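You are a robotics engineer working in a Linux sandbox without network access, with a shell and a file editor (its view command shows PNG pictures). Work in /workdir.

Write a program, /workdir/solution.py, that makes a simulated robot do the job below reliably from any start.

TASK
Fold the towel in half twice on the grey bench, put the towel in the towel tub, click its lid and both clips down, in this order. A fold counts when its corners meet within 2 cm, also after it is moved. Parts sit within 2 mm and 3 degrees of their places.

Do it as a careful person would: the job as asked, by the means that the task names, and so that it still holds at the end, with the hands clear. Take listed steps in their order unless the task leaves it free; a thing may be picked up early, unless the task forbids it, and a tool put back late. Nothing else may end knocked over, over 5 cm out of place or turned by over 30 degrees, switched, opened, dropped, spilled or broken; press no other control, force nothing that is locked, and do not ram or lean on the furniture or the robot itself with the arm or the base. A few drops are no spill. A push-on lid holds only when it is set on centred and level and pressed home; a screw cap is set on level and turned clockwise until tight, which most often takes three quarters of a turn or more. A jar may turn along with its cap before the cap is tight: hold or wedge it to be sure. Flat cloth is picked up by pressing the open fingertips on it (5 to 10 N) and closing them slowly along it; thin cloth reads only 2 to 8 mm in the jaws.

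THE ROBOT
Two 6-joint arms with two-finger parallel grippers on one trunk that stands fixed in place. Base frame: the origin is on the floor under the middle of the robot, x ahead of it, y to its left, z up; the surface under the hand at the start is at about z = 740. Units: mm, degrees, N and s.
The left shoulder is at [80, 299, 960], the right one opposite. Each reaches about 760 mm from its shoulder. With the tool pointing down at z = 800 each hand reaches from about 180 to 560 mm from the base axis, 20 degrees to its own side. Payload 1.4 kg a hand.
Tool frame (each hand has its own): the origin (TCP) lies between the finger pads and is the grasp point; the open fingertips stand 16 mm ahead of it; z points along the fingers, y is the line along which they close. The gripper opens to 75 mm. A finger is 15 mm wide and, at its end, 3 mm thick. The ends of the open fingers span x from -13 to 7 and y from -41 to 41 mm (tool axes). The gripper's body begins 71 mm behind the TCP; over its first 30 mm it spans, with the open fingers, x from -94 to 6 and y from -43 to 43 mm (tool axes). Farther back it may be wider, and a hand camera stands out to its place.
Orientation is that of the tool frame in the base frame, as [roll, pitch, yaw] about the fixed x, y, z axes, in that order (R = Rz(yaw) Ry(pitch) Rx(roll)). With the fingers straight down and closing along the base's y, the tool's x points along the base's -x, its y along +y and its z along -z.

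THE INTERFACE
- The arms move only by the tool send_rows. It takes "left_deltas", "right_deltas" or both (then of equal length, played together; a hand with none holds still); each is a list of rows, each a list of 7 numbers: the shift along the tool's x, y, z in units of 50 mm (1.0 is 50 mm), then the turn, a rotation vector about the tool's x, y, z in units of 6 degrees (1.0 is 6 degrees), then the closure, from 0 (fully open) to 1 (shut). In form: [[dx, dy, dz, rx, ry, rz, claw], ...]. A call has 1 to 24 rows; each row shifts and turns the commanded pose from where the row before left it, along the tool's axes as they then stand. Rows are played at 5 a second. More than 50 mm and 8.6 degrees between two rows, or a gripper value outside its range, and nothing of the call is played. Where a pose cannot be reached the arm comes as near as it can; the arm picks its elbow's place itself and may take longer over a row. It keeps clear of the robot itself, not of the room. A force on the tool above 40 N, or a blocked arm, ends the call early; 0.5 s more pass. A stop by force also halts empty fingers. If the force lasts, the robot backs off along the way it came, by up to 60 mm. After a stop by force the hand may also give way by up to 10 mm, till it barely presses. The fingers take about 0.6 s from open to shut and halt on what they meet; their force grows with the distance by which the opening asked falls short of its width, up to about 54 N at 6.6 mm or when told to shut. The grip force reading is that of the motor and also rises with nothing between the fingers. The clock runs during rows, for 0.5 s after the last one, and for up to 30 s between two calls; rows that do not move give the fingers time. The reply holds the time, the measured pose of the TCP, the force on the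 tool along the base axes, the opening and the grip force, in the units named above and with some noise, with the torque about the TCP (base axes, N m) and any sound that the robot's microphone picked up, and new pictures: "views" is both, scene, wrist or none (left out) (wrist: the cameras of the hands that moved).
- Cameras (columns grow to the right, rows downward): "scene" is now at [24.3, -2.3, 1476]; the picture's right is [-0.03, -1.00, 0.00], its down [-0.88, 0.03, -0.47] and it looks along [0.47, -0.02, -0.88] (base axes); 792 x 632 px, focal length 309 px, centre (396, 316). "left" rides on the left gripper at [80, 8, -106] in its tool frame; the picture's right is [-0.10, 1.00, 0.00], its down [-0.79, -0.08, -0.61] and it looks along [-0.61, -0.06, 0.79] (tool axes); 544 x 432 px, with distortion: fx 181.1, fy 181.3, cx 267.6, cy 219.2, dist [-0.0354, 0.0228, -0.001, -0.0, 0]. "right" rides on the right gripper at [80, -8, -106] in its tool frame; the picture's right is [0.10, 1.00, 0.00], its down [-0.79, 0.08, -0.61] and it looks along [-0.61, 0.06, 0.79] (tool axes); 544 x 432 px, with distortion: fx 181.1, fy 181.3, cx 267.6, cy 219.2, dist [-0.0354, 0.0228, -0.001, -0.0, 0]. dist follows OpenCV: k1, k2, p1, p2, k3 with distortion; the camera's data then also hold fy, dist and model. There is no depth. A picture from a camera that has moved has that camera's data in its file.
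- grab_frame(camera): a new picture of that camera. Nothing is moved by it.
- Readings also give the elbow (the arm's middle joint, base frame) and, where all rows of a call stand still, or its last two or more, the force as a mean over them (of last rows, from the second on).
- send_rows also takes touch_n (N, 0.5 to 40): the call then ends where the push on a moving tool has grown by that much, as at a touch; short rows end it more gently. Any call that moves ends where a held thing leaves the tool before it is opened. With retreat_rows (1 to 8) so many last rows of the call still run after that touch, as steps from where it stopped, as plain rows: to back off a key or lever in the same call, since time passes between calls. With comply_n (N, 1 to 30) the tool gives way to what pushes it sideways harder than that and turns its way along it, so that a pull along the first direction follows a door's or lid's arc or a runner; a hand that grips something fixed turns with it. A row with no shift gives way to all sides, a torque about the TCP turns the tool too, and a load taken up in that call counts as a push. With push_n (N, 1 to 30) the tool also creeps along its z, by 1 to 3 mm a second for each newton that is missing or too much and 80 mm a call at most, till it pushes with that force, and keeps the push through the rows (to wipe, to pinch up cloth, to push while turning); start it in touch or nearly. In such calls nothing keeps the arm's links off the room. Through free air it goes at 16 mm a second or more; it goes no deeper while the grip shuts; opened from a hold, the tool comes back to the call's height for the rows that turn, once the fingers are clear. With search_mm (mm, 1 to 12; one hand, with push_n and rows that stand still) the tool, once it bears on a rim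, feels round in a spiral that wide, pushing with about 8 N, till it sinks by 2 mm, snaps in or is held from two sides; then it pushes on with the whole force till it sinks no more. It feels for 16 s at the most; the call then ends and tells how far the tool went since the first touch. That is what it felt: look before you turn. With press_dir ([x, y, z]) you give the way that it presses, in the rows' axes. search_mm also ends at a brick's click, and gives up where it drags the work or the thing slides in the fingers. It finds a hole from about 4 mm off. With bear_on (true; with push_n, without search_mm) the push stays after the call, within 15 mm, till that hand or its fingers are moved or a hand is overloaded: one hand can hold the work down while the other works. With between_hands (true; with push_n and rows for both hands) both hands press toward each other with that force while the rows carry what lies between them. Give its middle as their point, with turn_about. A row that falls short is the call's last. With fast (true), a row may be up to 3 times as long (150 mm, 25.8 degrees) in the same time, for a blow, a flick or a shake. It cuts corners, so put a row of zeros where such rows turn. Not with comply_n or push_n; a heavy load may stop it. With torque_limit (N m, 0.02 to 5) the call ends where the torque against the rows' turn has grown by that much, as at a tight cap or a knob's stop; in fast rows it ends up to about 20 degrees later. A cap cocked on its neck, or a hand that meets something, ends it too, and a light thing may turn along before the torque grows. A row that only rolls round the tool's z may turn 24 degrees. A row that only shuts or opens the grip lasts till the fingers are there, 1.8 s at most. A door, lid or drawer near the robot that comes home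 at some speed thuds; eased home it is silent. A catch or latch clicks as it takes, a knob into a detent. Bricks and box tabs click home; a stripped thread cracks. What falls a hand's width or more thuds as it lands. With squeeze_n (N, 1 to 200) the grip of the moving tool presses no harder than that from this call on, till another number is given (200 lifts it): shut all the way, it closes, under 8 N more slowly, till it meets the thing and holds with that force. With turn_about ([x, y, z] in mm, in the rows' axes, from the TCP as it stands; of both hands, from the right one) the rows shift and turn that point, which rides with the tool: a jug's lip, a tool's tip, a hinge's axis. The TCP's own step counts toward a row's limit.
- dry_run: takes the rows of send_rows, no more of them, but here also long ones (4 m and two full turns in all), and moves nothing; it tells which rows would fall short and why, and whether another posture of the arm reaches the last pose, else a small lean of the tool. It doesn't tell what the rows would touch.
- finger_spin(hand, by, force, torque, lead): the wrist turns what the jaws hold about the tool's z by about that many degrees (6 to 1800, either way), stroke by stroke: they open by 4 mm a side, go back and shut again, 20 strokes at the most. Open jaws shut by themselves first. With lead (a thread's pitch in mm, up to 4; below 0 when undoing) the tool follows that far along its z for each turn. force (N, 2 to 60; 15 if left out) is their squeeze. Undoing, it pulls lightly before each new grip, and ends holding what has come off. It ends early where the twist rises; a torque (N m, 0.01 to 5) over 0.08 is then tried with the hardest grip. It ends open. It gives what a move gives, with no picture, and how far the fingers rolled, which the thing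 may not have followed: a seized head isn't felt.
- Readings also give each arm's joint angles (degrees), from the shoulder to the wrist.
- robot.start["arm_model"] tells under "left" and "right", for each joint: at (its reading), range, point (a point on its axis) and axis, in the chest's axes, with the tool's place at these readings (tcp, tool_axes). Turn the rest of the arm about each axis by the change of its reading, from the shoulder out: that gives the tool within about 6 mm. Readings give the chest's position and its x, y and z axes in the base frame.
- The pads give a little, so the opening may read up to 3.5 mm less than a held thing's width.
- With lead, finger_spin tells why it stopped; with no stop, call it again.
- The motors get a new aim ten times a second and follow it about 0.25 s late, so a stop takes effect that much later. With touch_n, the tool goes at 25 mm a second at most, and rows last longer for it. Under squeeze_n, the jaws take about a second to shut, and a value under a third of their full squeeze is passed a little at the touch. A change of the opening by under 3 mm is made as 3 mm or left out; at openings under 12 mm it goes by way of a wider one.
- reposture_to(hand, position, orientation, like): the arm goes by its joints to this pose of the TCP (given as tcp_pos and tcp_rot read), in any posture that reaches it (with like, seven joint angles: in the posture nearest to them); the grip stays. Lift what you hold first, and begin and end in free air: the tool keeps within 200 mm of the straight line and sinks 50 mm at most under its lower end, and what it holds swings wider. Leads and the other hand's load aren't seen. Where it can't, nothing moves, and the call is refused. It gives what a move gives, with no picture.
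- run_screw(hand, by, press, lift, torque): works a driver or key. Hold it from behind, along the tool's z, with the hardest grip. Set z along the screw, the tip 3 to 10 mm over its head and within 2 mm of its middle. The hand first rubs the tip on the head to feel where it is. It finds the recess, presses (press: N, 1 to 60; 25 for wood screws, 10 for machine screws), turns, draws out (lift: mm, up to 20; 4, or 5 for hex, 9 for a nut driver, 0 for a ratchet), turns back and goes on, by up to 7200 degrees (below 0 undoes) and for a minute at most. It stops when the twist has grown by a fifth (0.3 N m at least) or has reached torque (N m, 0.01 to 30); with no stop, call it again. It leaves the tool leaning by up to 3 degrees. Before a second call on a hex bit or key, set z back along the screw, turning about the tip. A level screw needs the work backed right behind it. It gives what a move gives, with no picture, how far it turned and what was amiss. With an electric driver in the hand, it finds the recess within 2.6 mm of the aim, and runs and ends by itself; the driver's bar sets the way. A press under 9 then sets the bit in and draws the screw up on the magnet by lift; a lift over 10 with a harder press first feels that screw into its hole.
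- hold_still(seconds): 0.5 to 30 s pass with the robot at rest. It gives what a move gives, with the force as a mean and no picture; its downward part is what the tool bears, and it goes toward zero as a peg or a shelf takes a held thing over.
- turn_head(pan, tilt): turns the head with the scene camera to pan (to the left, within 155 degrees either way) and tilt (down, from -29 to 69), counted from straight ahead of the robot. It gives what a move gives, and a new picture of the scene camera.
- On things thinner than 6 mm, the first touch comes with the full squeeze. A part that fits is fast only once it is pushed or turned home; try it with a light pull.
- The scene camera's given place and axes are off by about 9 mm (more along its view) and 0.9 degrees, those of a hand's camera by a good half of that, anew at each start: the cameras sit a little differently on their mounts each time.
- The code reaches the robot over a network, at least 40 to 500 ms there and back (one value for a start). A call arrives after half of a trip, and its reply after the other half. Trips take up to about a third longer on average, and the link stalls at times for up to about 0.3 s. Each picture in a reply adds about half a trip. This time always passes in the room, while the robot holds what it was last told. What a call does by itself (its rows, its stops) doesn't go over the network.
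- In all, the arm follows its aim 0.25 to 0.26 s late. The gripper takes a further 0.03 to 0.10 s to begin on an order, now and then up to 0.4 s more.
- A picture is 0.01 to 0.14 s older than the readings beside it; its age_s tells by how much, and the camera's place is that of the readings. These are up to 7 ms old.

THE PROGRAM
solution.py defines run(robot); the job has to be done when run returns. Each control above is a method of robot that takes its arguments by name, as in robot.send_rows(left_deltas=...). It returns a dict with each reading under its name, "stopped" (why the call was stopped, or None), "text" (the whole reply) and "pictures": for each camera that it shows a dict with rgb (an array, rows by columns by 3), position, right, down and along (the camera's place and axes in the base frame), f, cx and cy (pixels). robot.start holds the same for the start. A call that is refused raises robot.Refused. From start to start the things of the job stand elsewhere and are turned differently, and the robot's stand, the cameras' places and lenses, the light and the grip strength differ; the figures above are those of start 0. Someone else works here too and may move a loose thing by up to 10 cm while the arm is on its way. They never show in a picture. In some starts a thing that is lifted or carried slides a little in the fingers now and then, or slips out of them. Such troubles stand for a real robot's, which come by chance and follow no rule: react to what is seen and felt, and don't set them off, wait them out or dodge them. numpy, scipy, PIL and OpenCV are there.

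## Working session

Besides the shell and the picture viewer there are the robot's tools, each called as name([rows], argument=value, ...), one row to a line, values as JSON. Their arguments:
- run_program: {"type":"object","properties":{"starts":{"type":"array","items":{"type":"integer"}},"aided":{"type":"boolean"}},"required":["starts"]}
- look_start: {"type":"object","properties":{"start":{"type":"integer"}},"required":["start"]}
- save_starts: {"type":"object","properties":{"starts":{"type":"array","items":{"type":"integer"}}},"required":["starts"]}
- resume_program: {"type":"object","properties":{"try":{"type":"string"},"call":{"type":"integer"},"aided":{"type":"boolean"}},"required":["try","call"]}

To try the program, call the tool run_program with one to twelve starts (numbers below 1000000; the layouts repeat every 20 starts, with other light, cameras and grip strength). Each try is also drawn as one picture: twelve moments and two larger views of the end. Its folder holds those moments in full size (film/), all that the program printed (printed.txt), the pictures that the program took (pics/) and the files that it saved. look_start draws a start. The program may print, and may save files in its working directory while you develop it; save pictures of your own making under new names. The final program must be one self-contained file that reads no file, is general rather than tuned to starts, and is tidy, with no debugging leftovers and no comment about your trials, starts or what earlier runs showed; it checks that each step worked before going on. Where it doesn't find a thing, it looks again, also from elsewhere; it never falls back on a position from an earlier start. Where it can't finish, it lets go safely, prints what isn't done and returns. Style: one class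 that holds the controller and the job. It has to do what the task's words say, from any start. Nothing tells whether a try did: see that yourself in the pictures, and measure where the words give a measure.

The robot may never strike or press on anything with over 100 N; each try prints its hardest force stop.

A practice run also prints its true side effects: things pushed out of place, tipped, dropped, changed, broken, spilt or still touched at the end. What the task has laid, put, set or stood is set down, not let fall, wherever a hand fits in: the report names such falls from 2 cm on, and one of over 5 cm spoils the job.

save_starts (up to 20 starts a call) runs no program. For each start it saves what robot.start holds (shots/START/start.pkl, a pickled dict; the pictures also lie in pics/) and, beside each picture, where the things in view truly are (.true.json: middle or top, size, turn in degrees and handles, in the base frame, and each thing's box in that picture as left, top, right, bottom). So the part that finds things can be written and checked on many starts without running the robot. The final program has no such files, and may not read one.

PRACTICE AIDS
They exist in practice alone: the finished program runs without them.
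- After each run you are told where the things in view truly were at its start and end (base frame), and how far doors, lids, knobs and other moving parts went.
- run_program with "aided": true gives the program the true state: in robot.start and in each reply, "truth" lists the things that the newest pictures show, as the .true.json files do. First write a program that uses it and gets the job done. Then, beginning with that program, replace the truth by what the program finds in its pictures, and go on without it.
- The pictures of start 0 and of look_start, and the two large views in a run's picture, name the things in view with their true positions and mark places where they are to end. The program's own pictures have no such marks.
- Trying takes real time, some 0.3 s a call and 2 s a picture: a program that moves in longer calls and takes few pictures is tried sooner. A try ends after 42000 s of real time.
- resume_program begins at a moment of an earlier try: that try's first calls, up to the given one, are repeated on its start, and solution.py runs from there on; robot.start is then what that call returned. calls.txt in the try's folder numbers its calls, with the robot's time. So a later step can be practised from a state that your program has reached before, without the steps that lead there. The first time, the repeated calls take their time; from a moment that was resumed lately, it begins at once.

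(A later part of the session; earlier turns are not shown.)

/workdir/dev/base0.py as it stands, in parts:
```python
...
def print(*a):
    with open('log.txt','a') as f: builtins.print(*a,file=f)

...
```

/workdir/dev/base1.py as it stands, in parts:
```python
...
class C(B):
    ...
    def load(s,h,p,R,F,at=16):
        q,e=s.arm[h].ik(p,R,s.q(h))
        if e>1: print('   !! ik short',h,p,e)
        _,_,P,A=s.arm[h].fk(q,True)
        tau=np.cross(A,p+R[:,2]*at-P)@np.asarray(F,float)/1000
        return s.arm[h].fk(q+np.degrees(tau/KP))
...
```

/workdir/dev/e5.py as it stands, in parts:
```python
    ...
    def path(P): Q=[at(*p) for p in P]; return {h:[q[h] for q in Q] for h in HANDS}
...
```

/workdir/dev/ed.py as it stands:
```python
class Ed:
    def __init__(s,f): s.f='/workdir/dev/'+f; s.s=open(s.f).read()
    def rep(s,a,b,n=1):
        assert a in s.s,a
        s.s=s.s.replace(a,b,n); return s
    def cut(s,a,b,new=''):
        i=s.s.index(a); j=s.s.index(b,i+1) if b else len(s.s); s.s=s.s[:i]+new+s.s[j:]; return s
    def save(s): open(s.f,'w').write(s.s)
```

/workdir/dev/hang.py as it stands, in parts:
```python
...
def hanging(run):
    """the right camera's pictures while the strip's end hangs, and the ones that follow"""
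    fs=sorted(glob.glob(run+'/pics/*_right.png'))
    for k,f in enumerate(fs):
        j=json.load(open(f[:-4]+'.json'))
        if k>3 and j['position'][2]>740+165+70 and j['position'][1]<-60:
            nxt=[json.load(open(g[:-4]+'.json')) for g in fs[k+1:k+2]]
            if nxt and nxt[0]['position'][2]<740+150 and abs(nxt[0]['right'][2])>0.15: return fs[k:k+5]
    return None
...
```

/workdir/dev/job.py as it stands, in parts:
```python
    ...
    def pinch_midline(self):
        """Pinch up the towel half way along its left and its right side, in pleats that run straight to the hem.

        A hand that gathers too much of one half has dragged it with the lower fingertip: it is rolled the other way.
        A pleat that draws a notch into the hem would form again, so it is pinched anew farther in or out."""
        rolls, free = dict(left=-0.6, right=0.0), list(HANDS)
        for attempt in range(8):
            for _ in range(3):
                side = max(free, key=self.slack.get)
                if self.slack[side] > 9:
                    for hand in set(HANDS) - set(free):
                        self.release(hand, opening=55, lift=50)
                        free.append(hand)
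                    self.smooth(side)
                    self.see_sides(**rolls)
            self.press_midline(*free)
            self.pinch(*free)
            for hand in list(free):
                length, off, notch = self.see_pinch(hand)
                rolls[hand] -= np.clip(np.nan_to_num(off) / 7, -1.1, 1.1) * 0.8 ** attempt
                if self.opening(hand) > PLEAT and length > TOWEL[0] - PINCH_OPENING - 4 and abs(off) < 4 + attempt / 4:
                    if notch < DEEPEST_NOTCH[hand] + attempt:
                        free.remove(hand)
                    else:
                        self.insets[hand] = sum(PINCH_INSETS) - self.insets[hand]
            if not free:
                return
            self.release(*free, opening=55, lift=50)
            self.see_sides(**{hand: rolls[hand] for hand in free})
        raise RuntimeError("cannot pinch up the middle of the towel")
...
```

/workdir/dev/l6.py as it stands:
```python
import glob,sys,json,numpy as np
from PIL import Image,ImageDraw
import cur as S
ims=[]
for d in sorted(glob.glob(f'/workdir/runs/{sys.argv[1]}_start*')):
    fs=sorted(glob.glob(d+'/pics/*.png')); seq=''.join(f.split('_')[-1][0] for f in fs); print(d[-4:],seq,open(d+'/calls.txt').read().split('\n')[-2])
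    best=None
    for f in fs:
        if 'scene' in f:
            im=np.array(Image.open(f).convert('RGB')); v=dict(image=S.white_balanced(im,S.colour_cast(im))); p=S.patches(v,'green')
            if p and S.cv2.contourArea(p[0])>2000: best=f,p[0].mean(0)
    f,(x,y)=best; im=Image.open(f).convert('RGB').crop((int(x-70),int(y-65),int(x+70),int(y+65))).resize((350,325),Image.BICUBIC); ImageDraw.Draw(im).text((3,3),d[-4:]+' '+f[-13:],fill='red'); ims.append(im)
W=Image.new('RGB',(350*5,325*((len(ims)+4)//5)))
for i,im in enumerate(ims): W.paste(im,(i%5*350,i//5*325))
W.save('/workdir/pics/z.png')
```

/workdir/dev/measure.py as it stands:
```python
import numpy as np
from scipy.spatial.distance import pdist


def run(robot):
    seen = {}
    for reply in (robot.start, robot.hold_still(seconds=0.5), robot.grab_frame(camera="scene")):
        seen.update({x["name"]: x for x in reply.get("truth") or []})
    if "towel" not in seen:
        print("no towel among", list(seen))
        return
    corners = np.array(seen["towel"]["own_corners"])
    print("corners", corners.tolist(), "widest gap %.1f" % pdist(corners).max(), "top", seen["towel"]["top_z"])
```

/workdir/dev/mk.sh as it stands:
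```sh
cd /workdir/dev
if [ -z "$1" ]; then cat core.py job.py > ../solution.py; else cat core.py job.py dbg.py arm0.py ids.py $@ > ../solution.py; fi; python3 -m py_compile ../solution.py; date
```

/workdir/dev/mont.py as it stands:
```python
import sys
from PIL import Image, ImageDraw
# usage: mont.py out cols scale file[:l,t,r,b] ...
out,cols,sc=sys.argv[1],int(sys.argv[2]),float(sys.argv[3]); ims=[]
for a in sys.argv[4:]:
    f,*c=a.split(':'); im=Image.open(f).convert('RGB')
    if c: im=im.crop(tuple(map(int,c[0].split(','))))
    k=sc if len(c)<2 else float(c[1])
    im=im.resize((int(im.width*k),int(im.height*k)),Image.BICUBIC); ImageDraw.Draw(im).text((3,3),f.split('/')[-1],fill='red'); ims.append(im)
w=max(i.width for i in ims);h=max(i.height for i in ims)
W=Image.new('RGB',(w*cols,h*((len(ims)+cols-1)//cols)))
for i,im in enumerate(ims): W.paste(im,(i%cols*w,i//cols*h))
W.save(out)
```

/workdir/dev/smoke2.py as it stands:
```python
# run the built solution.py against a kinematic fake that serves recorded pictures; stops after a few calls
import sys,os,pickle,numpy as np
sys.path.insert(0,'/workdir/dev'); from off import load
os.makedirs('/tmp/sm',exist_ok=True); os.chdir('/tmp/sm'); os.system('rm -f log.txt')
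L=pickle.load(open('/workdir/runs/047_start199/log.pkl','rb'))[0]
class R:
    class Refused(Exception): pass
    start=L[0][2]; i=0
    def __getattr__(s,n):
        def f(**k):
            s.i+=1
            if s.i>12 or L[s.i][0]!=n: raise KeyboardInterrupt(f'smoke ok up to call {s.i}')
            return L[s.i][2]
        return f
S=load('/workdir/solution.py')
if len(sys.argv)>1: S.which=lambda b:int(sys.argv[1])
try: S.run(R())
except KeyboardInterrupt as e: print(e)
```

View /workdir/pics/z.png

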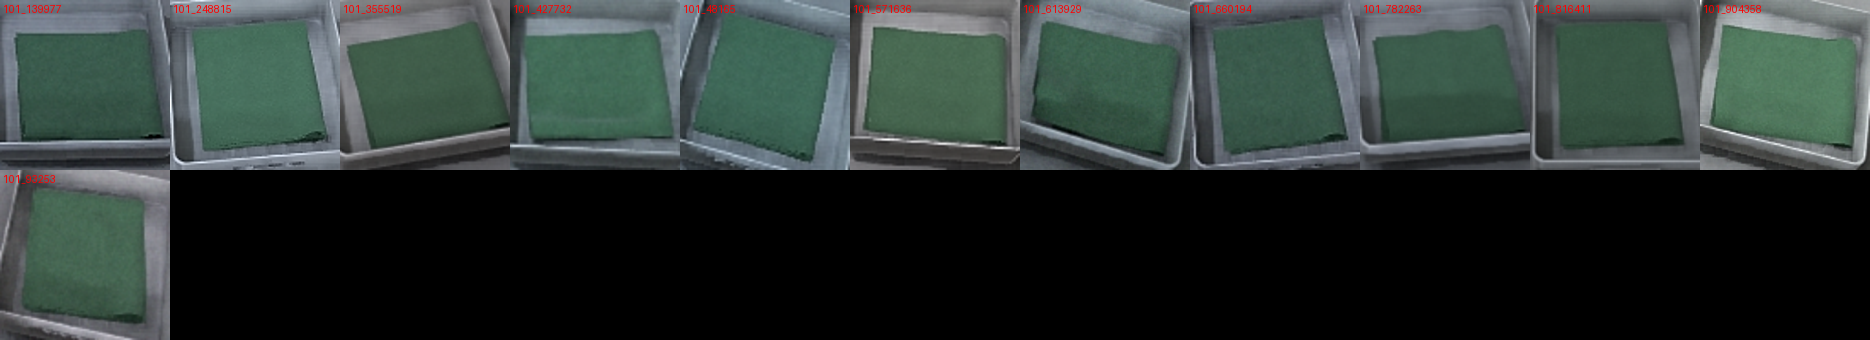

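```bash
cd /workdir/dev; python3 - <<'E'
import pickle,collections
R=pickle.load(open('/tmp/prof.pkl','rb')); c=collections.Counter((r['f'].split('/')[3],r['hand']) for r in R)
print(collections.Counter(c.values())); print([(k,v) for k,v in c.items() if v>2])
E
grep -h -E "see_pinch \(left .*\) [0-9]\.|drag_towel|see_side \(left" ../runs/101_start613929/log.txt ../runs/100_start6009/log.txt| cut -c1-110
```

```text
Counter({1: 146, 2: 20, 3: 5, 8: 4, 4: 3})
[(('074_start284', 'right'), 8), (('074_start284', 'left'), 8), (('074_start289', 'left'), 4), (('077_start313', 'left'), 4), (('079_start2002', 'right'), 8), (('079_start2002', 'left'), 8), (('088_start3049', 'left'), 3), (('088_start73088', 'right'), 3), (('088_start73088', 'left'), 3), (('093_start4009', 'right'), 3), (('093_start4009', 'left'), 4), (('095_start5018', 'left'), 3)]
    see_side (left 291)
#6 t17 r17 drag_towel  l(459 234 109) e3 o38.0 r(370 -51 70) e2 o74.9 | 
#7 t22 r33 drag_towel  r(295 -51 29.0) e2 o74.9 | d 297 295 357 351 x464 c0(254 -211 743) c3(273 146 741) top 
#8 t24 r35 drag_towel  r(483 -168 74) e3 o74.9 | 
    see_side (left 288)
    see_side (left 293)
    see_side (left 292)
    see_side (left 253)
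    see_pinch (left (265 -4.8 22.3) 1.7)
    see_side (left 292)
    see_side (left 293)
    see_side (left 294)
    see_side (left 253)
    see_pinch (left (262 0.87 26.6) 1.7)
    see_side (left 290)
    see_side (left 293)
    see_side (left 292)
    see_side (left 261)
    see_pinch (left (267 -8.2 24.6) 1.7)
    see_side (left 281)
#43 t95 r338 drag_towel  l(550 38 73) e2 o74.6 r(384 -310 111) e1 o55.4 | 
#44 t99 r348 drag_towel  l(577 28.1 25.3) e6 o74.6 | d 293 289 354 353 x458 c0(258 -187 744) c3(332 160 741) t
#45 t101 r350 drag_towel  l(437 117 69) e3 o74.6 | 
    see_side (left 286)
    see_side (left 288)
    see_side (left 288)
    see_side (left 257)
    see_pinch (left (262 2.1 8.0) 2.0)
    see_side (left 289)
#6 t18 r18 drag_towel  l(455 233 110) e2 o38.1 r(367 -48 70) e3 o72.6 | 
#7 t23 r39 drag_towel  r(292 -49 28.7) e4 o72.6 | d 297 295 356 351 x464 c0(253 -212 743) c3(271 144 741) top 
#8 t25 r41 drag_towel  r(481 -168 76) e6 o72.6 | 
    see_side (left 289)
    see_side (left 294)
    see_side (left 293)
    see_side (left 290)
    see_pinch (left (293 -14.5 2.0) 0.00)
    see_side (left 294)
    see_side (left 296)
    see_side (left 234)
    see_pinch (left (250 8.6 18.0) 1.6)
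    see_side (left 275)
#33 t74 r256 drag_towel  l(541 21.1 71) e4 o74.8 r(381 -312 108) e4 o55.1 | 
#34 t78 r267 drag_towel  l(576 11.2 22.0) e9 o74.8 | d 294 290 352 353 x462 c0(264 -186 744) c3(338 159 741) t
#35 t80 r268 drag_towel  l(436 98 66) e5 o74.8 | 
    see_side (left 287)
    see_side (left 289)
    see_side (left 285)
    see_pinch (left (287 -15.0 -0.77) 0.00)
    see_side (left 289)
    see_side (left 293)
    see_side (left 257)
    see_pinch (left (262 2.1 5.5) 1.9)
```

```bash
cd /workdir/dev; python3 - <<'E'
from ed import Ed
Ed('job.py').rep("for attempt in range(8):","for attempt in range(12):").rep("DEEPEST_NOTCH[hand] + attempt:","DEEPEST_NOTCH[hand] + attempt / 2:").save()
E
sh mk.sh; cp ../solution.py clean_102.py; cp core.py core_102.py; cp job.py job_102.py; python3 smoke2.py | tail -1; diff clean_095.py clean_102.py; md5sum ../solution.py; awk 'length>120' ../solution.py | wc -l; grep -n -i -E "truth|open\(|pickle|log\(" ../solution.py; ls ../runs | grep -E "start(710[0-9]|711[0-9])$"
```

```text
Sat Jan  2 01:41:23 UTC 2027
smoke ok up to call 13
56a57
> DEEPEST_NOTCH = {"left": 15.0, "right": 12.0}
881c882
<         for attempt in range(8):
---
>         for attempt in range(12):
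896c897
<                     if notch < 15 + attempt:
---
>                     if notch < DEEPEST_NOTCH[hand] + attempt / 2:
9344f0d28f06aa30d66ec9d5770c0c9e  ../solution.py
0
698:        shade, bare = np.log(soft.min(2) + 10), np.float32(cv2.dilate(tint(soft, "green"), np.ones((7, 7))) < 1)
```

run_program(starts=[7100,7101,7102,7103,7104,7105,7106,7107,7108,7109])

```text
start 7100: the program ran to its end; ended at 291 s after 124 calls; force stops 0; side effects: none; picture: runs/102_start7100/film.png
truly, at the start (base frame, mm): towel middle [389.0, -105.0, 742.0], its own corners [[247.0, -282.0, 743.0], [527.0, -281.0, 741.0], [538.0, 70.0, 741.0], [243.0, 71.0, 741.0]], 95% lying open; grey bench top [469.0, 350.0, 740.0], turned -90.0 degrees; towel tub top [608.0, 284.0, 744.0], turned -103.0 degrees; towel tub middle [608.0, 284.0, 769.0], turned -103.0 degrees; blue tub lid middle [340.0, 230.0, 758.0], turned 95.0 degrees; right tub clip middle [328.0, 362.0, 754.0], turned to 99.8 degrees (shut 0.0, open 100.0); left tub clip middle [352.0, 98.0, 754.0], turned to 99.8 degrees (shut 0.0, open 100.0); crumpled t-shirt middle [372.0, 545.0, 770.0], its own corners (two of the hem, then the upper outer ends) [[295.0, 565.0, 742.0], [361.0, 516.0, 744.0], [360.0, 459.0, 741.0], [317.0, 634.0, 741.0]], the middle of its top edge [471.0, 520.0, 749.0], 18% lying open
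truly, at the end (base frame, mm): grey bench top [469.0, 350.0, 740.0], turned -90.0 degrees; towel tub middle [604.0, 273.0, 769.0], turned -104.0 degrees; blue tub lid middle [604.0, 273.0, 808.0], turned 76.0 degrees; crumpled t-shirt middle [372.0, 545.0, 770.0], its own corners (two of the hem, then the upper outer ends) [[295.0, 565.0, 742.0], [361.0, 516.0, 744.0], [360.0, 459.0, 741.0], [317.0, 634.0, 741.0]], the middle of its top edge [471.0, 520.0, 749.0], 18% lying open; folded orange t-shirt middle [372.0, 835.0, 771.0], turned -89.0 degrees; folded orange t-shirt middle [381.0, 828.0, 750.0], turned -91.0 degrees; right tub clip middle [632.0, 390.0, 785.0], turned to -0.0 degrees (shut 0.0, open 100.0)
truly, parts that move: right tub clip turns from 0 (shut) to 100 (open) degrees: 99.8 at the start, -0 to 99.8 on the way, -0 at the end; left tub clip turns from 0 (shut) to 100 (open) degrees: 99.8 at the start, -0 to 99.8 on the way, -0 at the end
The towel lies folded in the tub, and the lid and both clips are down.

start 7101: the program ran to its end; ended at 297 s after 120 calls; force stops 0; side effects: none; picture: runs/102_start7101/film.png
truly, at the start (base frame, mm): towel middle [389.0, -105.0, 742.0], its own corners [[247.0, -282.0, 743.0], [527.0, -281.0, 741.0], [538.0, 70.0, 741.0], [243.0, 71.0, 741.0]], 95% lying open; grey bench top [469.0, 350.0, 740.0], turned -90.0 degrees; towel tub top [600.0, 241.0, 744.0], turned -95.0 degrees; towel tub middle [600.0, 241.0, 769.0], turned -95.0 degrees; blue tub lid middle [337.0, 254.0, 758.0], turned -92.0 degrees; crumpled t-shirt middle [372.0, 545.0, 770.0], its own corners (two of the hem, then the upper outer ends) [[295.0, 565.0, 742.0], [361.0, 516.0, 744.0], [360.0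, 459.0, 741.0], [317.0, 634.0, 741.0]], the middle of its top edge [471.0, 520.0, 749.0], 18% lying open; left tub clip middle [340.0, 386.0, 754.0], turned to 99.9 degrees (shut 0.0, open 100.0); right tub clip middle [333.0, 121.0, 754.0], turned to 99.9 degrees (shut 0.0, open 100.0); folded orange t-shirt middle [372.0, 835.0, 771.0], turned -89.0 degrees
truly, at the end (base frame, mm): grey bench top [469.0, 350.0, 740.0], turned -90.0 degrees; towel tub middle [598.0, 230.0, 769.0], turned -94.0 degrees; blue tub lid middle [598.0, 230.0, 808.0], turned -94.0 degrees; crumpled t-shirt middle [372.0, 545.0, 770.0], its own corners (two of the hem, then the upper outer ends) [[295.0, 565.0, 742.0], [361.0, 516.0, 744.0], [360.0, 459.0, 741.0], [317.0, 634.0, 741.0]], the middle of its top edge [471.0, 520.0, 749.0], 18% lying open; folded orange t-shirt middle [372.0, 835.0, 771.0], turned -89.0 degrees; folded orange t-shirt middle [381.0, 828.0, 750.0], turned -91.0 degrees; left tub clip middle [607.0, 350.0, 785.0], turned to -0.0 degrees (shut 0.0, open 100.0)
truly, parts that move: left tub clip turns from 0 (shut) to 100 (open) degrees: 99.9 at the start, -0 to 99.9 on the way, -0 at the end; right tub clip turns from 0 (shut) to 100 (open) degrees: 99.9 at the start, -0 to 99.9 on the way, -0 at the end
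The towel lies folded in the tub, and the lid and both clips are down.

start 7102: the program ran to its end; ended at 295 s after 125 calls; force stops 0; side effects: none; picture: runs/102_start7102/film.png
truly, at the start (base frame, mm): towel middle [339.0, -205.0, 742.0], its own corners [[197.0, -382.0, 743.0], [477.0, -381.0, 741.0], [488.0, -30.0, 741.0], [193.0, -29.0, 741.0]], 95% lying open; grey bench top [419.0, 250.0, 740.0], turned -90.0 degrees; towel tub top [569.0, 120.0, 744.0], turned 92.0 degrees; towel tub middle [569.0, 120.0, 769.0], turned 92.0 degrees; blue tub lid middle [284.0, 181.0, 758.0], turned -87.0 degrees; crumpled t-shirt middle [322.0, 445.0, 770.0], its own corners (two of the hem, then the upper outer ends) [[245.0, 465.0, 742.0], [311.0, 416.0, 744.0], [310.0, 359.0, 741.0], [267.0, 534.0, 741.0]], the middle of its top edge [421.0, 420.0, 749.0], 18% lying open; left tub clip middle [278.0, 313.0, 754.0], turned to 99.9 degrees (shut 0.0, open 100.0); right tub clip middle [290.0, 49.0, 754.0], turned to 99.9 degrees (shut 0.0, open 100.0); folded orange t-shirt middle [322.0, 735.0, 771.0], turned -89.0 degrees; folded orange t-shirt middle [331.0, 728.0, 750.0], turned -91.0 degrees
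truly, at the end (base frame, mm): grey bench top [419.0, 250.0, 740.0], turned -90.0 degrees; towel tub middle [557.0, 112.0, 769.0], turned 92.0 degrees; blue tub lid middle [557.0, 112.0, 808.0], turned -88.0 degrees; crumpled t-shirt middle [322.0, 445.0, 770.0], its own corners (two of the hem, then the upper outer ends) [[245.0, 465.0, 742.0], [311.0, 416.0, 744.0], [310.0, 359.0, 741.0], [267.0, 534.0, 741.0]], the middle of its top edge [421.0, 420.0, 749.0], 18% lying open; folded orange t-shirt middle [322.0, 735.0, 771.0], turned -89.0 degrees; folded orange t-shirt middle [331.0, 728.0, 750.0], turned -91.0 degrees
truly, parts that move: left tub clip turns from 0 (shut) to 100 (open) degrees: 99.9 at the start, -0 to 99.9 on the way, -0 at the end; right tub clip turns from 0 (shut) to 100 (open) degrees: 99.9 at the start, -0 to 99.9 on the way, -0 at the end
The towel lies folded in the tub, and the lid and both clips are down.

start 7103: the program ran to its end; ended at 296 s after 114 calls; force stops 0; side effects: none; picture: runs/102_start7103/film.png
truly, at the start (base frame, mm): towel middle [463.0, -212.0, 742.0], its own corners [[319.0, -388.0, 743.0], [600.0, -389.0, 741.0], [613.0, -38.0, 741.0], [318.0, -35.0, 741.0]], 95% lying open; grey bench top [519.0, 250.0, 740.0], turned -90.0 degrees; towel tub top [652.0, 154.0, 744.0], turned 69.0 degrees; towel tub middle [652.0, 154.0, 769.0], turned 69.0 degrees; blue tub lid middle [389.0, 155.0, 758.0], turned -90.0 degrees; left tub clip middle [389.0, 288.0, 754.0], turned to 99.9 degrees (shut 0.0, open 100.0); right tub clip middle [389.0, 22.0, 754.0], turned to 99.9 degrees (shut 0.0, open 100.0); crumpled t-shirt middle [422.0, 445.0, 770.0], its own corners (two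 of the hem, then the upper outer ends) [[345.0, 465.0, 742.0], [411.0, 416.0, 744.0], [410.0, 359.0, 741.0], [367.0, 534.0, 741.0]], the middle of its top edge [521.0, 420.0, 749.0], 18% lying open
truly, at the end (base frame, mm): grey bench top [519.0, 250.0, 740.0], turned -90.0 degrees; towel tub middle [651.0, 137.0, 769.0], turned 68.0 degrees; blue tub lid middle [651.0, 137.0, 808.0], turned -112.0 degrees; crumpled t-shirt middle [422.0, 445.0, 770.0], its own corners (two of the hem, then the upper outer ends) [[345.0, 465.0, 742.0], [411.0, 416.0, 744.0], [410.0, 359.0, 741.0], [367.0, 534.0, 741.0]], the middle of its top edge [521.0, 420.0, 749.0], 18% lying open; folded orange t-shirt middle [422.0, 735.0, 771.0], turned -89.0 degrees; folded orange t-shirt middle [431.0, 728.0, 750.0], turned -91.0 degrees
truly, parts that move: left tub clip turns from 0 (shut) to 100 (open) degrees: 99.9 at the start, -0 to 99.9 on the way, -0 at the end; right tub clip turns from 0 (shut) to 100 (open) degrees: 99.9 at the start, -0 to 99.9 on the way, -0 at the end; mailer front wall turns from 90 (shut) to 0 (open) degrees: 0 at the start, 0 to 0 on the way, 0 at the end
The towel lies folded in the tub, and the lid and both clips are down.

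start 7104: the program ran to its end; ended at 304 s after 121 calls; force stops 0; side effects: none; picture: runs/102_start7104/film.png
truly, at the start (base frame, mm): towel middle [389.0, -155.0, 742.0], its own corners [[247.0, -332.0, 743.0], [527.0, -331.0, 741.0], [538.0, 20.0, 741.0], [243.0, 21.0, 741.0]], 95% lying open; grey bench top [469.0, 300.0, 740.0], turned -90.0 degrees; towel tub top [599.0, 161.0, 744.0], turned 96.0 degrees; towel tub middle [599.0, 161.0, 769.0], turned 96.0 degrees; blue tub lid middle [336.0, 170.0, 758.0], turned -86.0 degrees; left tub clip middle [328.0, 303.0, 754.0], turned to 99.9 degrees (shut 0.0, open 100.0); right tub clip middle [345.0, 38.0, 754.0], turned to 99.9 degrees (shut 0.0, open 100.0); crumpled t-shirt middle [372.0, 495.0, 770.0], its own corners (two of the hem, then the upper outer ends) [[295.0, 515.0, 742.0], [361.0, 466.0, 744.0], [360.0, 409.0, 741.0], [317.0, 584.0, 741.0]], the middle of its top edge [471.0, 470.0, 749.0], 18% lying open
truly, at the end (base frame, mm): grey bench top [469.0, 300.0, 740.0], turned -90.0 degrees; towel tub middle [585.0, 162.0, 769.0], turned 97.0 degrees; blue tub lid middle [585.0, 162.0, 808.0], turned -83.0 degrees; crumpled t-shirt middle [372.0, 495.0, 770.0], its own corners (two of the hem, then the upper outer ends) [[295.0, 515.0, 742.0], [361.0, 466.0, 744.0], [360.0, 409.0, 741.0], [317.0, 584.0, 741.0]], the middle of its top edge [471.0, 470.0, 749.0], 18% lying open; folded orange t-shirt middle [372.0, 785.0, 771.0], turned -89.0 degrees; folded orange t-shirt middle [381.0, 778.0, 750.0], turned -91.0 degrees
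truly, parts that move: left tub clip turns from 0 (shut) to 100 (open) degrees: 99.9 at the start, -0 to 99.9 on the way, -0 at the end; right tub clip turns from 0 (shut) to 100 (open) degrees: 99.9 at the start, -0 to 99.9 on the way, -0 at the end
The towel lies folded in the tub, and the lid and both clips are down.

start 7105: the program ran to its end; ended at 284 s after 118 calls; force stops 0; side effects: none; picture: runs/102_start7105/film.png
truly, at the start (base frame, mm): towel middle [407.0, -41.0, 742.0], its own corners [[253.0, -208.0, 743.0], [532.0, -227.0, 741.0], [568.0, 123.0, 741.0], [273.0, 145.0, 741.0]], 94% lying open; grey bench top [519.0, 400.0, 740.0], turned -90.0 degrees; towel tub top [672.0, 378.0, 744.0], turned -8.0 degrees; towel tub middle [672.0, 378.0, 769.0], turned -8.0 degrees; blue tub lid middle [380.0, 329.0, 758.0], turned -95.0 degrees; left tub clip middle [391.0, 461.0, 754.0], turned to 99.9 degrees (shut 0.0, open 100.0); crumpled t-shirt middle [422.0, 595.0, 770.0], its own corners (two of the hem, then the upper outer ends) [[345.0, 615.0, 742.0], [411.0, 566.0, 744.0], [410.0, 509.0, 741.0], [367.0, 684.0, 741.0]], the middle of its top edge [521.0, 570.0, 749.0], 18% lying open; right tub clip middle [369.0, 197.0, 754.0], turned to 99.9 degrees (shut 0.0, open 100.0)
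truly, at the end (base frame, mm): grey bench top [519.0, 400.0, 740.0], turned -90.0 degrees; towel tub middle [668.0, 369.0, 769.0], turned -9.0 degrees; blue tub lid middle [668.0, 369.0, 808.0], turned -8.0 degrees; crumpled t-shirt middle [422.0, 595.0, 770.0], its own corners (two of the hem, then the upper outer ends) [[345.0, 615.0, 742.0], [411.0, 566.0, 744.0], [410.0, 509.0, 741.0], [367.0, 684.0, 741.0]], the middle of its top edge [521.0, 570.0, 749.0], 18% lying open; left tub clip middle [549.0, 387.0, 785.0], turned to -0.0 degrees (shut 0.0, open 100.0); folded orange t-shirt middle [422.0, 885.0, 771.0], turned -89.0 degrees; folded orange t-shirt middle [431.0, 878.0, 750.0], turned -91.0 degrees
truly, parts that move: left tub clip turns from 0 (shut) to 100 (open) degrees: 99.9 at the start, -0 to 99.9 on the way, -0 at the end; right tub clip turns from 0 (shut) to 100 (open) degrees: 99.9 at the start, -0 to 99.9 on the way, -0 at the end; mailer right front ear turns from 90 (shut) to 0 (open) degrees: -0 at the start, -0 to -0 on the way, -0 at the end; mailer front wall turns from 90 (shut) to 0 (open) degrees: 0 at the start, 0 to 0 on the way, 0 at the end
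The towel lies folded in the tub, and the lid and both clips are down.

start 7106: the program ran to its end; ended at 261 s after 114 calls; force stops 0; side effects: none; picture: runs/102_start7106/film.png
truly, at the start (base frame, mm): towel middle [389.0, -155.0, 742.0], its own corners [[247.0, -332.0, 743.0], [527.0, -331.0, 741.0], [538.0, 20.0, 741.0], [243.0, 21.0, 741.0]], 95% lying open; grey bench top [469.0, 300.0, 740.0], turned -90.0 degrees; towel tub top [614.0, 160.0, 744.0], turned 168.0 degrees; towel tub middle [614.0, 160.0, 769.0], turned 168.0 degrees; blue tub lid middle [332.0, 173.0, 758.0], turned -92.0 degrees; right tub clip middle [327.0, 40.0, 754.0], turned to 99.9 degrees (shut 0.0, open 100.0); left tub clip middle [337.0, 305.0, 754.0], turned to 99.9 degrees (shut 0.0, open 100.0); crumpled t-shirt middle [372.0, 495.0, 770.0], its own corners (two of the hem, then the upper outer ends) [[295.0, 515.0, 742.0], [361.0, 466.0, 744.0], [360.0, 409.0, 741.0], [317.0, 584.0, 741.0]], the middle of its top edge [471.0, 470.0, 749.0], 18% lying open
truly, at the end (base frame, mm): grey bench top [469.0, 300.0, 740.0], turned -90.0 degrees; towel tub middle [606.0, 152.0, 769.0], turned 167.0 degrees; blue tub lid middle [606.0, 152.0, 808.0], turned -13.0 degrees; crumpled t-shirt middle [372.0, 495.0, 770.0], its own corners (two of the hem, then the upper outer ends) [[295.0, 515.0, 742.0], [361.0, 466.0, 744.0], [360.0, 409.0, 741.0], [317.0, 584.0, 741.0]], the middle of its top edge [471.0, 470.0, 749.0], 18% lying open; folded orange t-shirt middle [372.0, 785.0, 771.0], turned -89.0 degrees; folded orange t-shirt middle [381.0, 778.0, 750.0], turned -91.0 degrees
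truly, parts that move: right tub clip turns from 0 (shut) to 100 (open) degrees: 99.9 at the start, -0 to 99.9 on the way, -0 at the end; left tub clip turns from 0 (shut) to 100 (open) degrees: 99.9 at the start, -0 to 99.9 on the way, -0 at the end
The towel lies folded in the tub, and the lid and both clips are down.

start 7107: the program ran to its end; ended at 268 s after 113 calls; force stops 0; side effects: none; picture: runs/102_start7107/film.png
truly, at the start (base frame, mm): towel middle [389.0, -155.0, 742.0], its own corners [[247.0, -332.0, 743.0], [527.0, -331.0, 741.0], [538.0, 20.0, 741.0], [243.0, 21.0, 741.0]], 95% lying open; grey bench top [469.0, 300.0, 740.0], turned -90.0 degrees; towel tub top [595.0, 138.0, 744.0], turned -3.0 degrees; towel tub middle [595.0, 138.0, 769.0], turned -3.0 degrees; blue tub lid middle [339.0, 156.0, 758.0], turned -94.0 degrees; left tub clip middle [347.0, 289.0, 754.0], turned to 99.9 degrees (shut 0.0, open 100.0); right tub clip middle [331.0, 24.0, 754.0], turned to 99.9 degrees (shut 0.0, open 100.0); crumpled t-shirt middle [372.0, 495.0, 770.0], its own corners (two of the hem, then the upper outer ends) [[295.0, 515.0, 742.0], [361.0, 466.0, 744.0], [360.0, 409.0, 741.0], [317.0, 584.0, 741.0]], the middle of its top edge [471.0, 470.0, 749.0], 18% lying open
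truly, at the end (base frame, mm): grey bench top [469.0, 300.0, 740.0], turned -90.0 degrees; towel tub middle [576.0, 139.0, 769.0], turned -3.0 degrees; blue tub lid middle [576.0, 139.0, 808.0], turned -3.0 degrees; crumpled t-shirt middle [372.0, 495.0, 770.0], its own corners (two of the hem, then the upper outer ends) [[295.0, 515.0, 742.0], [361.0, 466.0, 744.0], [360.0, 409.0, 741.0], [317.0, 584.0, 741.0]], the middle of its top edge [471.0, 470.0, 749.0], 18% lying open; folded orange t-shirt middle [372.0, 785.0, 771.0], turned -89.0 degrees; folded orange t-shirt middle [381.0, 778.0, 750.0], turned -91.0 degrees
truly, parts that move: left tub clip turns from 0 (shut) to 100 (open) degrees: 99.9 at the start, -0 to 99.9 on the way, -0 at the end; right tub clip turns from 0 (shut) to 100 (open) degrees: 99.9 at the start, -0 to 99.9 on the way, -0 at the end
The towel lies folded in the tub, and the lid and both clips are down.

start 7108: the program ran to its end; ended at 276 s after 112 calls; force stops 0; side effects: none; picture: runs/102_start7108/film.png
truly, at the start (base frame, mm): towel middle [413.0, -111.0, 742.0], its own corners [[268.0, -286.0, 743.0], [549.0, -289.0, 741.0], [564.0, 62.0, 741.0], [269.0, 67.0, 741.0]], 94% lying open; grey bench top [469.0, 300.0, 740.0], turned -90.0 degrees; towel tub top [602.0, 266.0, 744.0], turned -3.0 degrees; towel tub middle [602.0, 266.0, 769.0], turned -3.0 degrees; blue tub lid middle [335.0, 210.0, 758.0], turned -97.0 degrees; crumpled t-shirt middle [372.0, 495.0, 770.0], its own corners (two of the hem, then the upper outer ends) [[295.0, 515.0, 742.0], [361.0, 466.0, 744.0], [360.0, 409.0, 741.0], [317.0, 584.0, 741.0]], the middle of its top edge [471.0, 470.0, 749.0], 18%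 lying open; right tub clip middle [319.0, 79.0, 754.0], turned to 99.9 degrees (shut 0.0, open 100.0); left tub clip middle [351.0, 342.0, 754.0], turned to 99.9 degrees (shut 0.0, open 100.0); folded orange t-shirt middle [372.0, 785.0, 771.0], turned -89.0 degrees; folded orange t-shirt middle [381.0, 778.0, 750.0], turned -91.0 degrees
truly, at the end (base frame, mm): grey bench top [469.0, 300.0, 740.0], turned -90.0 degrees; towel tub middle [594.0, 261.0, 769.0], turned -3.0 degrees; blue tub lid middle [594.0, 261.0, 808.0], turned -3.0 degrees; crumpled t-shirt middle [372.0, 495.0, 770.0], its own corners (two of the hem, then the upper outer ends) [[295.0, 515.0, 742.0], [361.0, 466.0, 744.0], [360.0, 409.0, 741.0], [317.0, 584.0, 741.0]], the middle of its top edge [471.0, 470.0, 749.0], 18% lying open; folded orange t-shirt middle [372.0, 785.0, 771.0], turned -89.0 degrees; folded orange t-shirt middle [381.0, 778.0, 750.0], turned -91.0 degrees; left tub clip middle [473.0, 267.0, 785.0], turned to -0.0 degrees (shut 0.0, open 100.0)
truly, parts that move: right tub clip turns from 0 (shut) to 100 (open) degrees: 99.9 at the start, -0 to 99.9 on the way, -0 at the end; left tub clip turns from 0 (shut) to 100 (open) degrees: 99.9 at the start, -0 to 99.9 on the way, -0 at the end
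The towel lies folded in the tub, and the lid and both clips are down.

start 7109: the program ran to its end; ended at 334 s after 143 calls; force stops 0; side effects: none; picture: runs/102_start7109/film.png
truly, at the start (base frame, mm): towel middle [477.0, -39.0, 742.0], its own corners [[327.0, -210.0, 743.0], [607.0, -221.0, 741.0], [634.0, 129.0, 741.0], [339.0, 143.0, 741.0]], 94% lying open; grey bench top [519.0, 400.0, 740.0], turned -90.0 degrees; towel tub top [657.0, 331.0, 744.0], turned -100.0 degrees; towel tub middle [657.0, 331.0, 769.0], turned -100.0 degrees; blue tub lid middle [384.0, 353.0, 758.0], turned -88.0 degrees; right tub clip middle [388.0, 221.0, 754.0], turned to 99.9 degrees (shut 0.0, open 100.0); left tub clip middle [380.0, 486.0, 754.0], turned to 99.9 degrees (shut 0.0, open 100.0); crumpled t-shirt middle [422.0, 595.0, 770.0], its own corners (two of the hem, then the upper outer ends) [[345.0, 615.0, 742.0], [411.0, 566.0, 744.0], [410.0, 509.0, 741.0], [367.0, 684.0, 741.0]], the middle of its top edge [521.0, 570.0, 749.0], 18% lying open
truly, at the end (base frame, mm): grey bench top [519.0, 400.0, 740.0], turned -90.0 degrees; towel tub middle [665.0, 307.0, 769.0], turned -102.0 degrees; blue tub lid middle [665.0, 307.0, 808.0], turned -102.0 degrees; crumpled t-shirt middle [422.0, 595.0, 770.0], its own corners (two of the hem, then the upper outer ends) [[345.0, 615.0, 742.0], [411.0, 566.0, 744.0], [410.0, 509.0, 741.0], [367.0, 684.0, 741.0]], the middle of its top edge [521.0, 570.0, 749.0], 18% lying open; folded orange t-shirt middle [422.0, 885.0, 771.0], turned -89.0 degrees; folded orange t-shirt middle [431.0, 878.0, 750.0], turned -91.0 degrees
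truly, parts that move: right tub clip turns from 0 (shut) to 100 (open) degrees: 99.9 at the start, -0 to 99.9 on the way, -0 at the end; left tub clip turns from 0 (shut) to 100 (open) degrees: 99.9 at the start, -0 to 99.9 on the way, -0 at the end; mailer front wall turns from 90 (shut) to 0 (open) degrees: 0 at the start, 0 to 0 on the way, 0 at the end
The towel lies folded in the tub, and the lid and both clips are down.
```

```bash
cd /workdir/dev; md5sum ../solution.py clean_102.py; cat core.py job.py > cur.py; python3 l6.py 102 | awk '{print $1,$3,$4}'; for d in ../runs/102_start*; do echo $d $(ls $d/pics/*scene.png | wc -l) $(cat $d/printed.txt | head -2); done
```

```text
9344f0d28f06aa30d66ec9d5770c0c9e  ../solution.py
9344f0d28f06aa30d66ec9d5770c0c9e  clean_102.py
7100 124 290.6
7101 120 297.0
7102 125 295.4
7103 114 295.4
7104 121 303.4
7105 118 284.2
7106 114 261.2
7107 113 267.8
7108 112 276.4
7109 143 334.4
../runs/102_start7100 10 The towel lies folded in the tub, and the lid and both clips are down.
../runs/102_start7101 10 The towel lies folded in the tub, and the lid and both clips are down.
../runs/102_start7102 9 The towel lies folded in the tub, and the lid and both clips are down.
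../runs/102_start7103 9 The towel lies folded in the tub, and the lid and both clips are down.
../runs/102_start7104 9 The towel lies folded in the tub, and the lid and both clips are down.
../runs/102_start7105 9 The towel lies folded in the tub, and the lid and both clips are down.
../runs/102_start7106 9 The towel lies folded in the tub, and the lid and both clips are down.
../runs/102_start7107 9 The towel lies folded in the tub, and the lid and both clips are down.
../runs/102_start7108 9 The towel lies folded in the tub, and the lid and both clips are down.
../runs/102_start7109 10 The towel lies folded in the tub, and the lid and both clips are down.
```

View /workdir/pics/z.png

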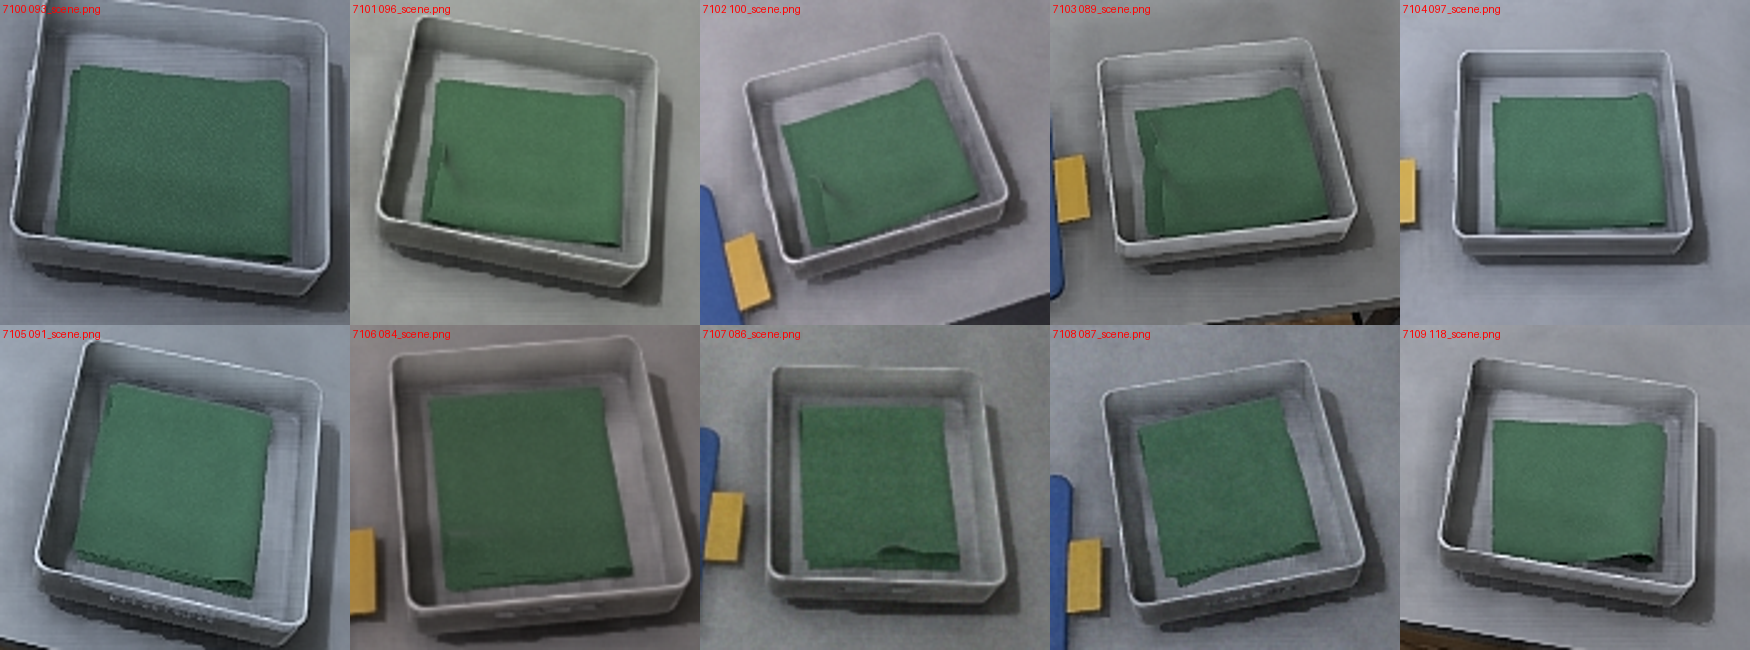

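```bash
cd /workdir; cp dev/measure.py solution.py
```

```text
(no output)
```

resume_program(try="102_start7103", call=114, aided=true)

```text
start 7103: the program ran to its end; ended at 297 s after 2 calls; force stops 0; side effects: none; picture: runs/103_start7103/film.png
truly, at the start (base frame, mm): towel middle [463.0, -212.0, 742.0], its own corners [[319.0, -388.0, 743.0], [600.0, -389.0, 741.0], [613.0, -38.0, 741.0], [318.0, -35.0, 741.0]], 95% lying open; grey bench top [519.0, 250.0, 740.0], turned -90.0 degrees; towel tub top [652.0, 154.0, 744.0], turned 69.0 degrees; towel tub middle [652.0, 154.0, 769.0], turned 69.0 degrees; blue tub lid middle [389.0, 155.0, 758.0], turned -90.0 degrees; left tub clip middle [389.0, 288.0, 754.0], turned to 99.9 degrees (shut 0.0, open 100.0); right tub clip middle [389.0, 22.0, 754.0], turned to 99.9 degrees (shut 0.0, open 100.0); crumpled t-shirt middle [422.0, 445.0, 770.0], its own corners (two of the hem, then the upper outer ends) [[345.0, 465.0, 742.0], [411.0, 416.0, 744.0], [410.0, 359.0, 741.0], [367.0, 534.0, 741.0]], the middle of its top edge [521.0, 420.0, 749.0], 18% lying open
truly, at the end (base frame, mm): towel middle [640.0, 128.0, 748.0], its own corners [[743.0, 184.0, 749.0], [737.0, 186.0, 745.0], [723.0, 176.0, 756.0], [736.0, 175.0, 751.0]], 27% lying open; grey bench top [519.0, 250.0, 740.0], turned -90.0 degrees; towel tub top [651.0, 137.0, 744.0], turned 68.0 degrees; towel tub middle [651.0, 137.0, 769.0], turned 68.0 degrees; blue tub lid middle [651.0, 137.0, 808.0], turned -112.0 degrees; crumpled t-shirt middle [422.0, 445.0, 770.0], its own corners (two of the hem, then the upper outer ends) [[345.0, 465.0, 742.0], [411.0, 416.0, 744.0], [410.0, 359.0, 741.0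], [367.0, 534.0, 741.0]], the middle of its top edge [521.0, 420.0, 749.0], 18% lying open; folded orange t-shirt middle [422.0, 735.0, 771.0], turned -89.0 degrees; folded orange t-shirt middle [431.0, 728.0, 750.0], turned -91.0 degrees
truly, parts that move: left tub clip turns from 0 (shut) to 100 (open) degrees: 99.9 at the start, -0 to 99.9 on the way, -0 at the end; right tub clip turns from 0 (shut) to 100 (open) degrees: 99.9 at the start, -0 to 99.9 on the way, -0 at the end; mailer front wall turns from 90 (shut) to 0 (open) degrees: 0 at the start, 0 to 0 on the way, 0 at the end
corners [[743.0, 184.0, 749.0], [737.0, 186.0, 745.0], [723.0, 176.0, 756.0], [736.0, 175.0, 751.0]] widest gap 22.6 top 763.0
```

resume_program(try="102_start7102", call=125, aided=true)

```text
start 7102: the program ran to its end; ended at 297 s after 2 calls; force stops 0; side effects: none; picture: runs/104_start7102/film.png
truly, at the start (base frame, mm): towel middle [339.0, -205.0, 742.0], its own corners [[197.0, -382.0, 743.0], [477.0, -381.0, 741.0], [488.0, -30.0, 741.0], [193.0, -29.0, 741.0]], 95% lying open; grey bench top [419.0, 250.0, 740.0], turned -90.0 degrees; towel tub top [569.0, 120.0, 744.0], turned 92.0 degrees; towel tub middle [569.0, 120.0, 769.0], turned 92.0 degrees; blue tub lid middle [284.0, 181.0, 758.0], turned -87.0 degrees; crumpled t-shirt middle [322.0, 445.0, 770.0], its own corners (two of the hem, then the upper outer ends) [[245.0, 465.0, 742.0], [311.0, 416.0, 744.0], [310.0, 359.0, 741.0], [267.0, 534.0, 741.0]], the middle of its top edge [421.0, 420.0, 749.0], 18% lying open; left tub clip middle [278.0, 313.0, 754.0], turned to 99.9 degrees (shut 0.0, open 100.0); right tub clip middle [290.0, 49.0, 754.0], turned to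 99.9 degrees (shut 0.0, open 100.0); folded orange t-shirt middle [322.0, 735.0, 771.0], turned -89.0 degrees; folded orange t-shirt middle [331.0, 728.0, 750.0], turned -91.0 degrees
truly, at the end (base frame, mm): towel middle [555.0, 105.0, 748.0], its own corners [[621.0, 200.0, 750.0], [616.0, 200.0, 745.0], [610.0, 188.0, 750.0], [619.0, 192.0, 750.0]], 27% lying open; grey bench top [419.0, 250.0, 740.0], turned -90.0 degrees; towel tub top [557.0, 112.0, 744.0], turned 92.0 degrees; towel tub middle [557.0, 112.0, 769.0], turned 92.0 degrees; blue tub lid middle [557.0, 112.0, 808.0], turned -88.0 degrees; crumpled t-shirt middle [322.0, 445.0, 770.0], its own corners (two of the hem, then the upper outer ends) [[245.0, 465.0, 742.0], [311.0, 416.0, 744.0], [310.0, 359.0, 741.0], [267.0, 534.0, 741.0]], the middle of its top edge [421.0, 420.0, 749.0], 18% lying open; folded orange t-shirt middle [322.0, 735.0, 771.0], turned -89.0 degrees; folded orange t-shirt middle [331.0, 728.0, 750.0], turned -91.0 degrees
truly, parts that move: left tub clip turns from 0 (shut) to 100 (open) degrees: 99.9 at the start, -0 to 99.9 on the way, -0 at the end; right tub clip turns from 0 (shut) to 100 (open) degrees: 99.9 at the start, -0 to 99.9 on the way, -0 at the end
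corners [[621.0, 200.0, 750.0], [616.0, 200.0, 745.0], [610.0, 188.0, 750.0], [619.0, 192.0, 750.0]] widest gap 16.3 top 765.0
```

```bash
cd /workdir; cp dev/clean_102.py solution.py; P=runs/102_start7103/pics; ls $P | grep png | tr '\n' ' '; python3 - <<'E'
import sys,glob,os; sys.path.insert(0,'/workdir/dev')
from hang import hanging
fs=[]
for s in (7103,7102):
    r=f'/workdir/runs/102_start{s}'; a=sorted(glob.glob(r+'/pics/*_right.png')); k=a.index(hanging(r)[0]); fs+=[f+':130,30,430,260' for f in a[k-1:k+5]]
os.system('python3 dev/mont.py pics/z.png 6 1.03 '+' '.join(fs))
E
```

```text
000_left.png 000_right.png 000_scene.png 002_scene.png 005_left.png 006_right.png 013_left.png 014_right.png 017_left.png 018_right.png 021_left.png 022_right.png 031_right.png 040_right.png 043_right.png 047_right.png 053_right.png 060_right.png 061_scene.png 065_left.png 078_left.png 081_scene.png 083_scene.png 089_scene.png 091_left.png 093_left.png 096_left.png 097_scene.png 099_left.png 100_scene.png 105_left.png 106_scene.png 108_left.png 110_left.png 114_left.png 125_right.png 136_left.png 139_left.png 141_left.png 
```

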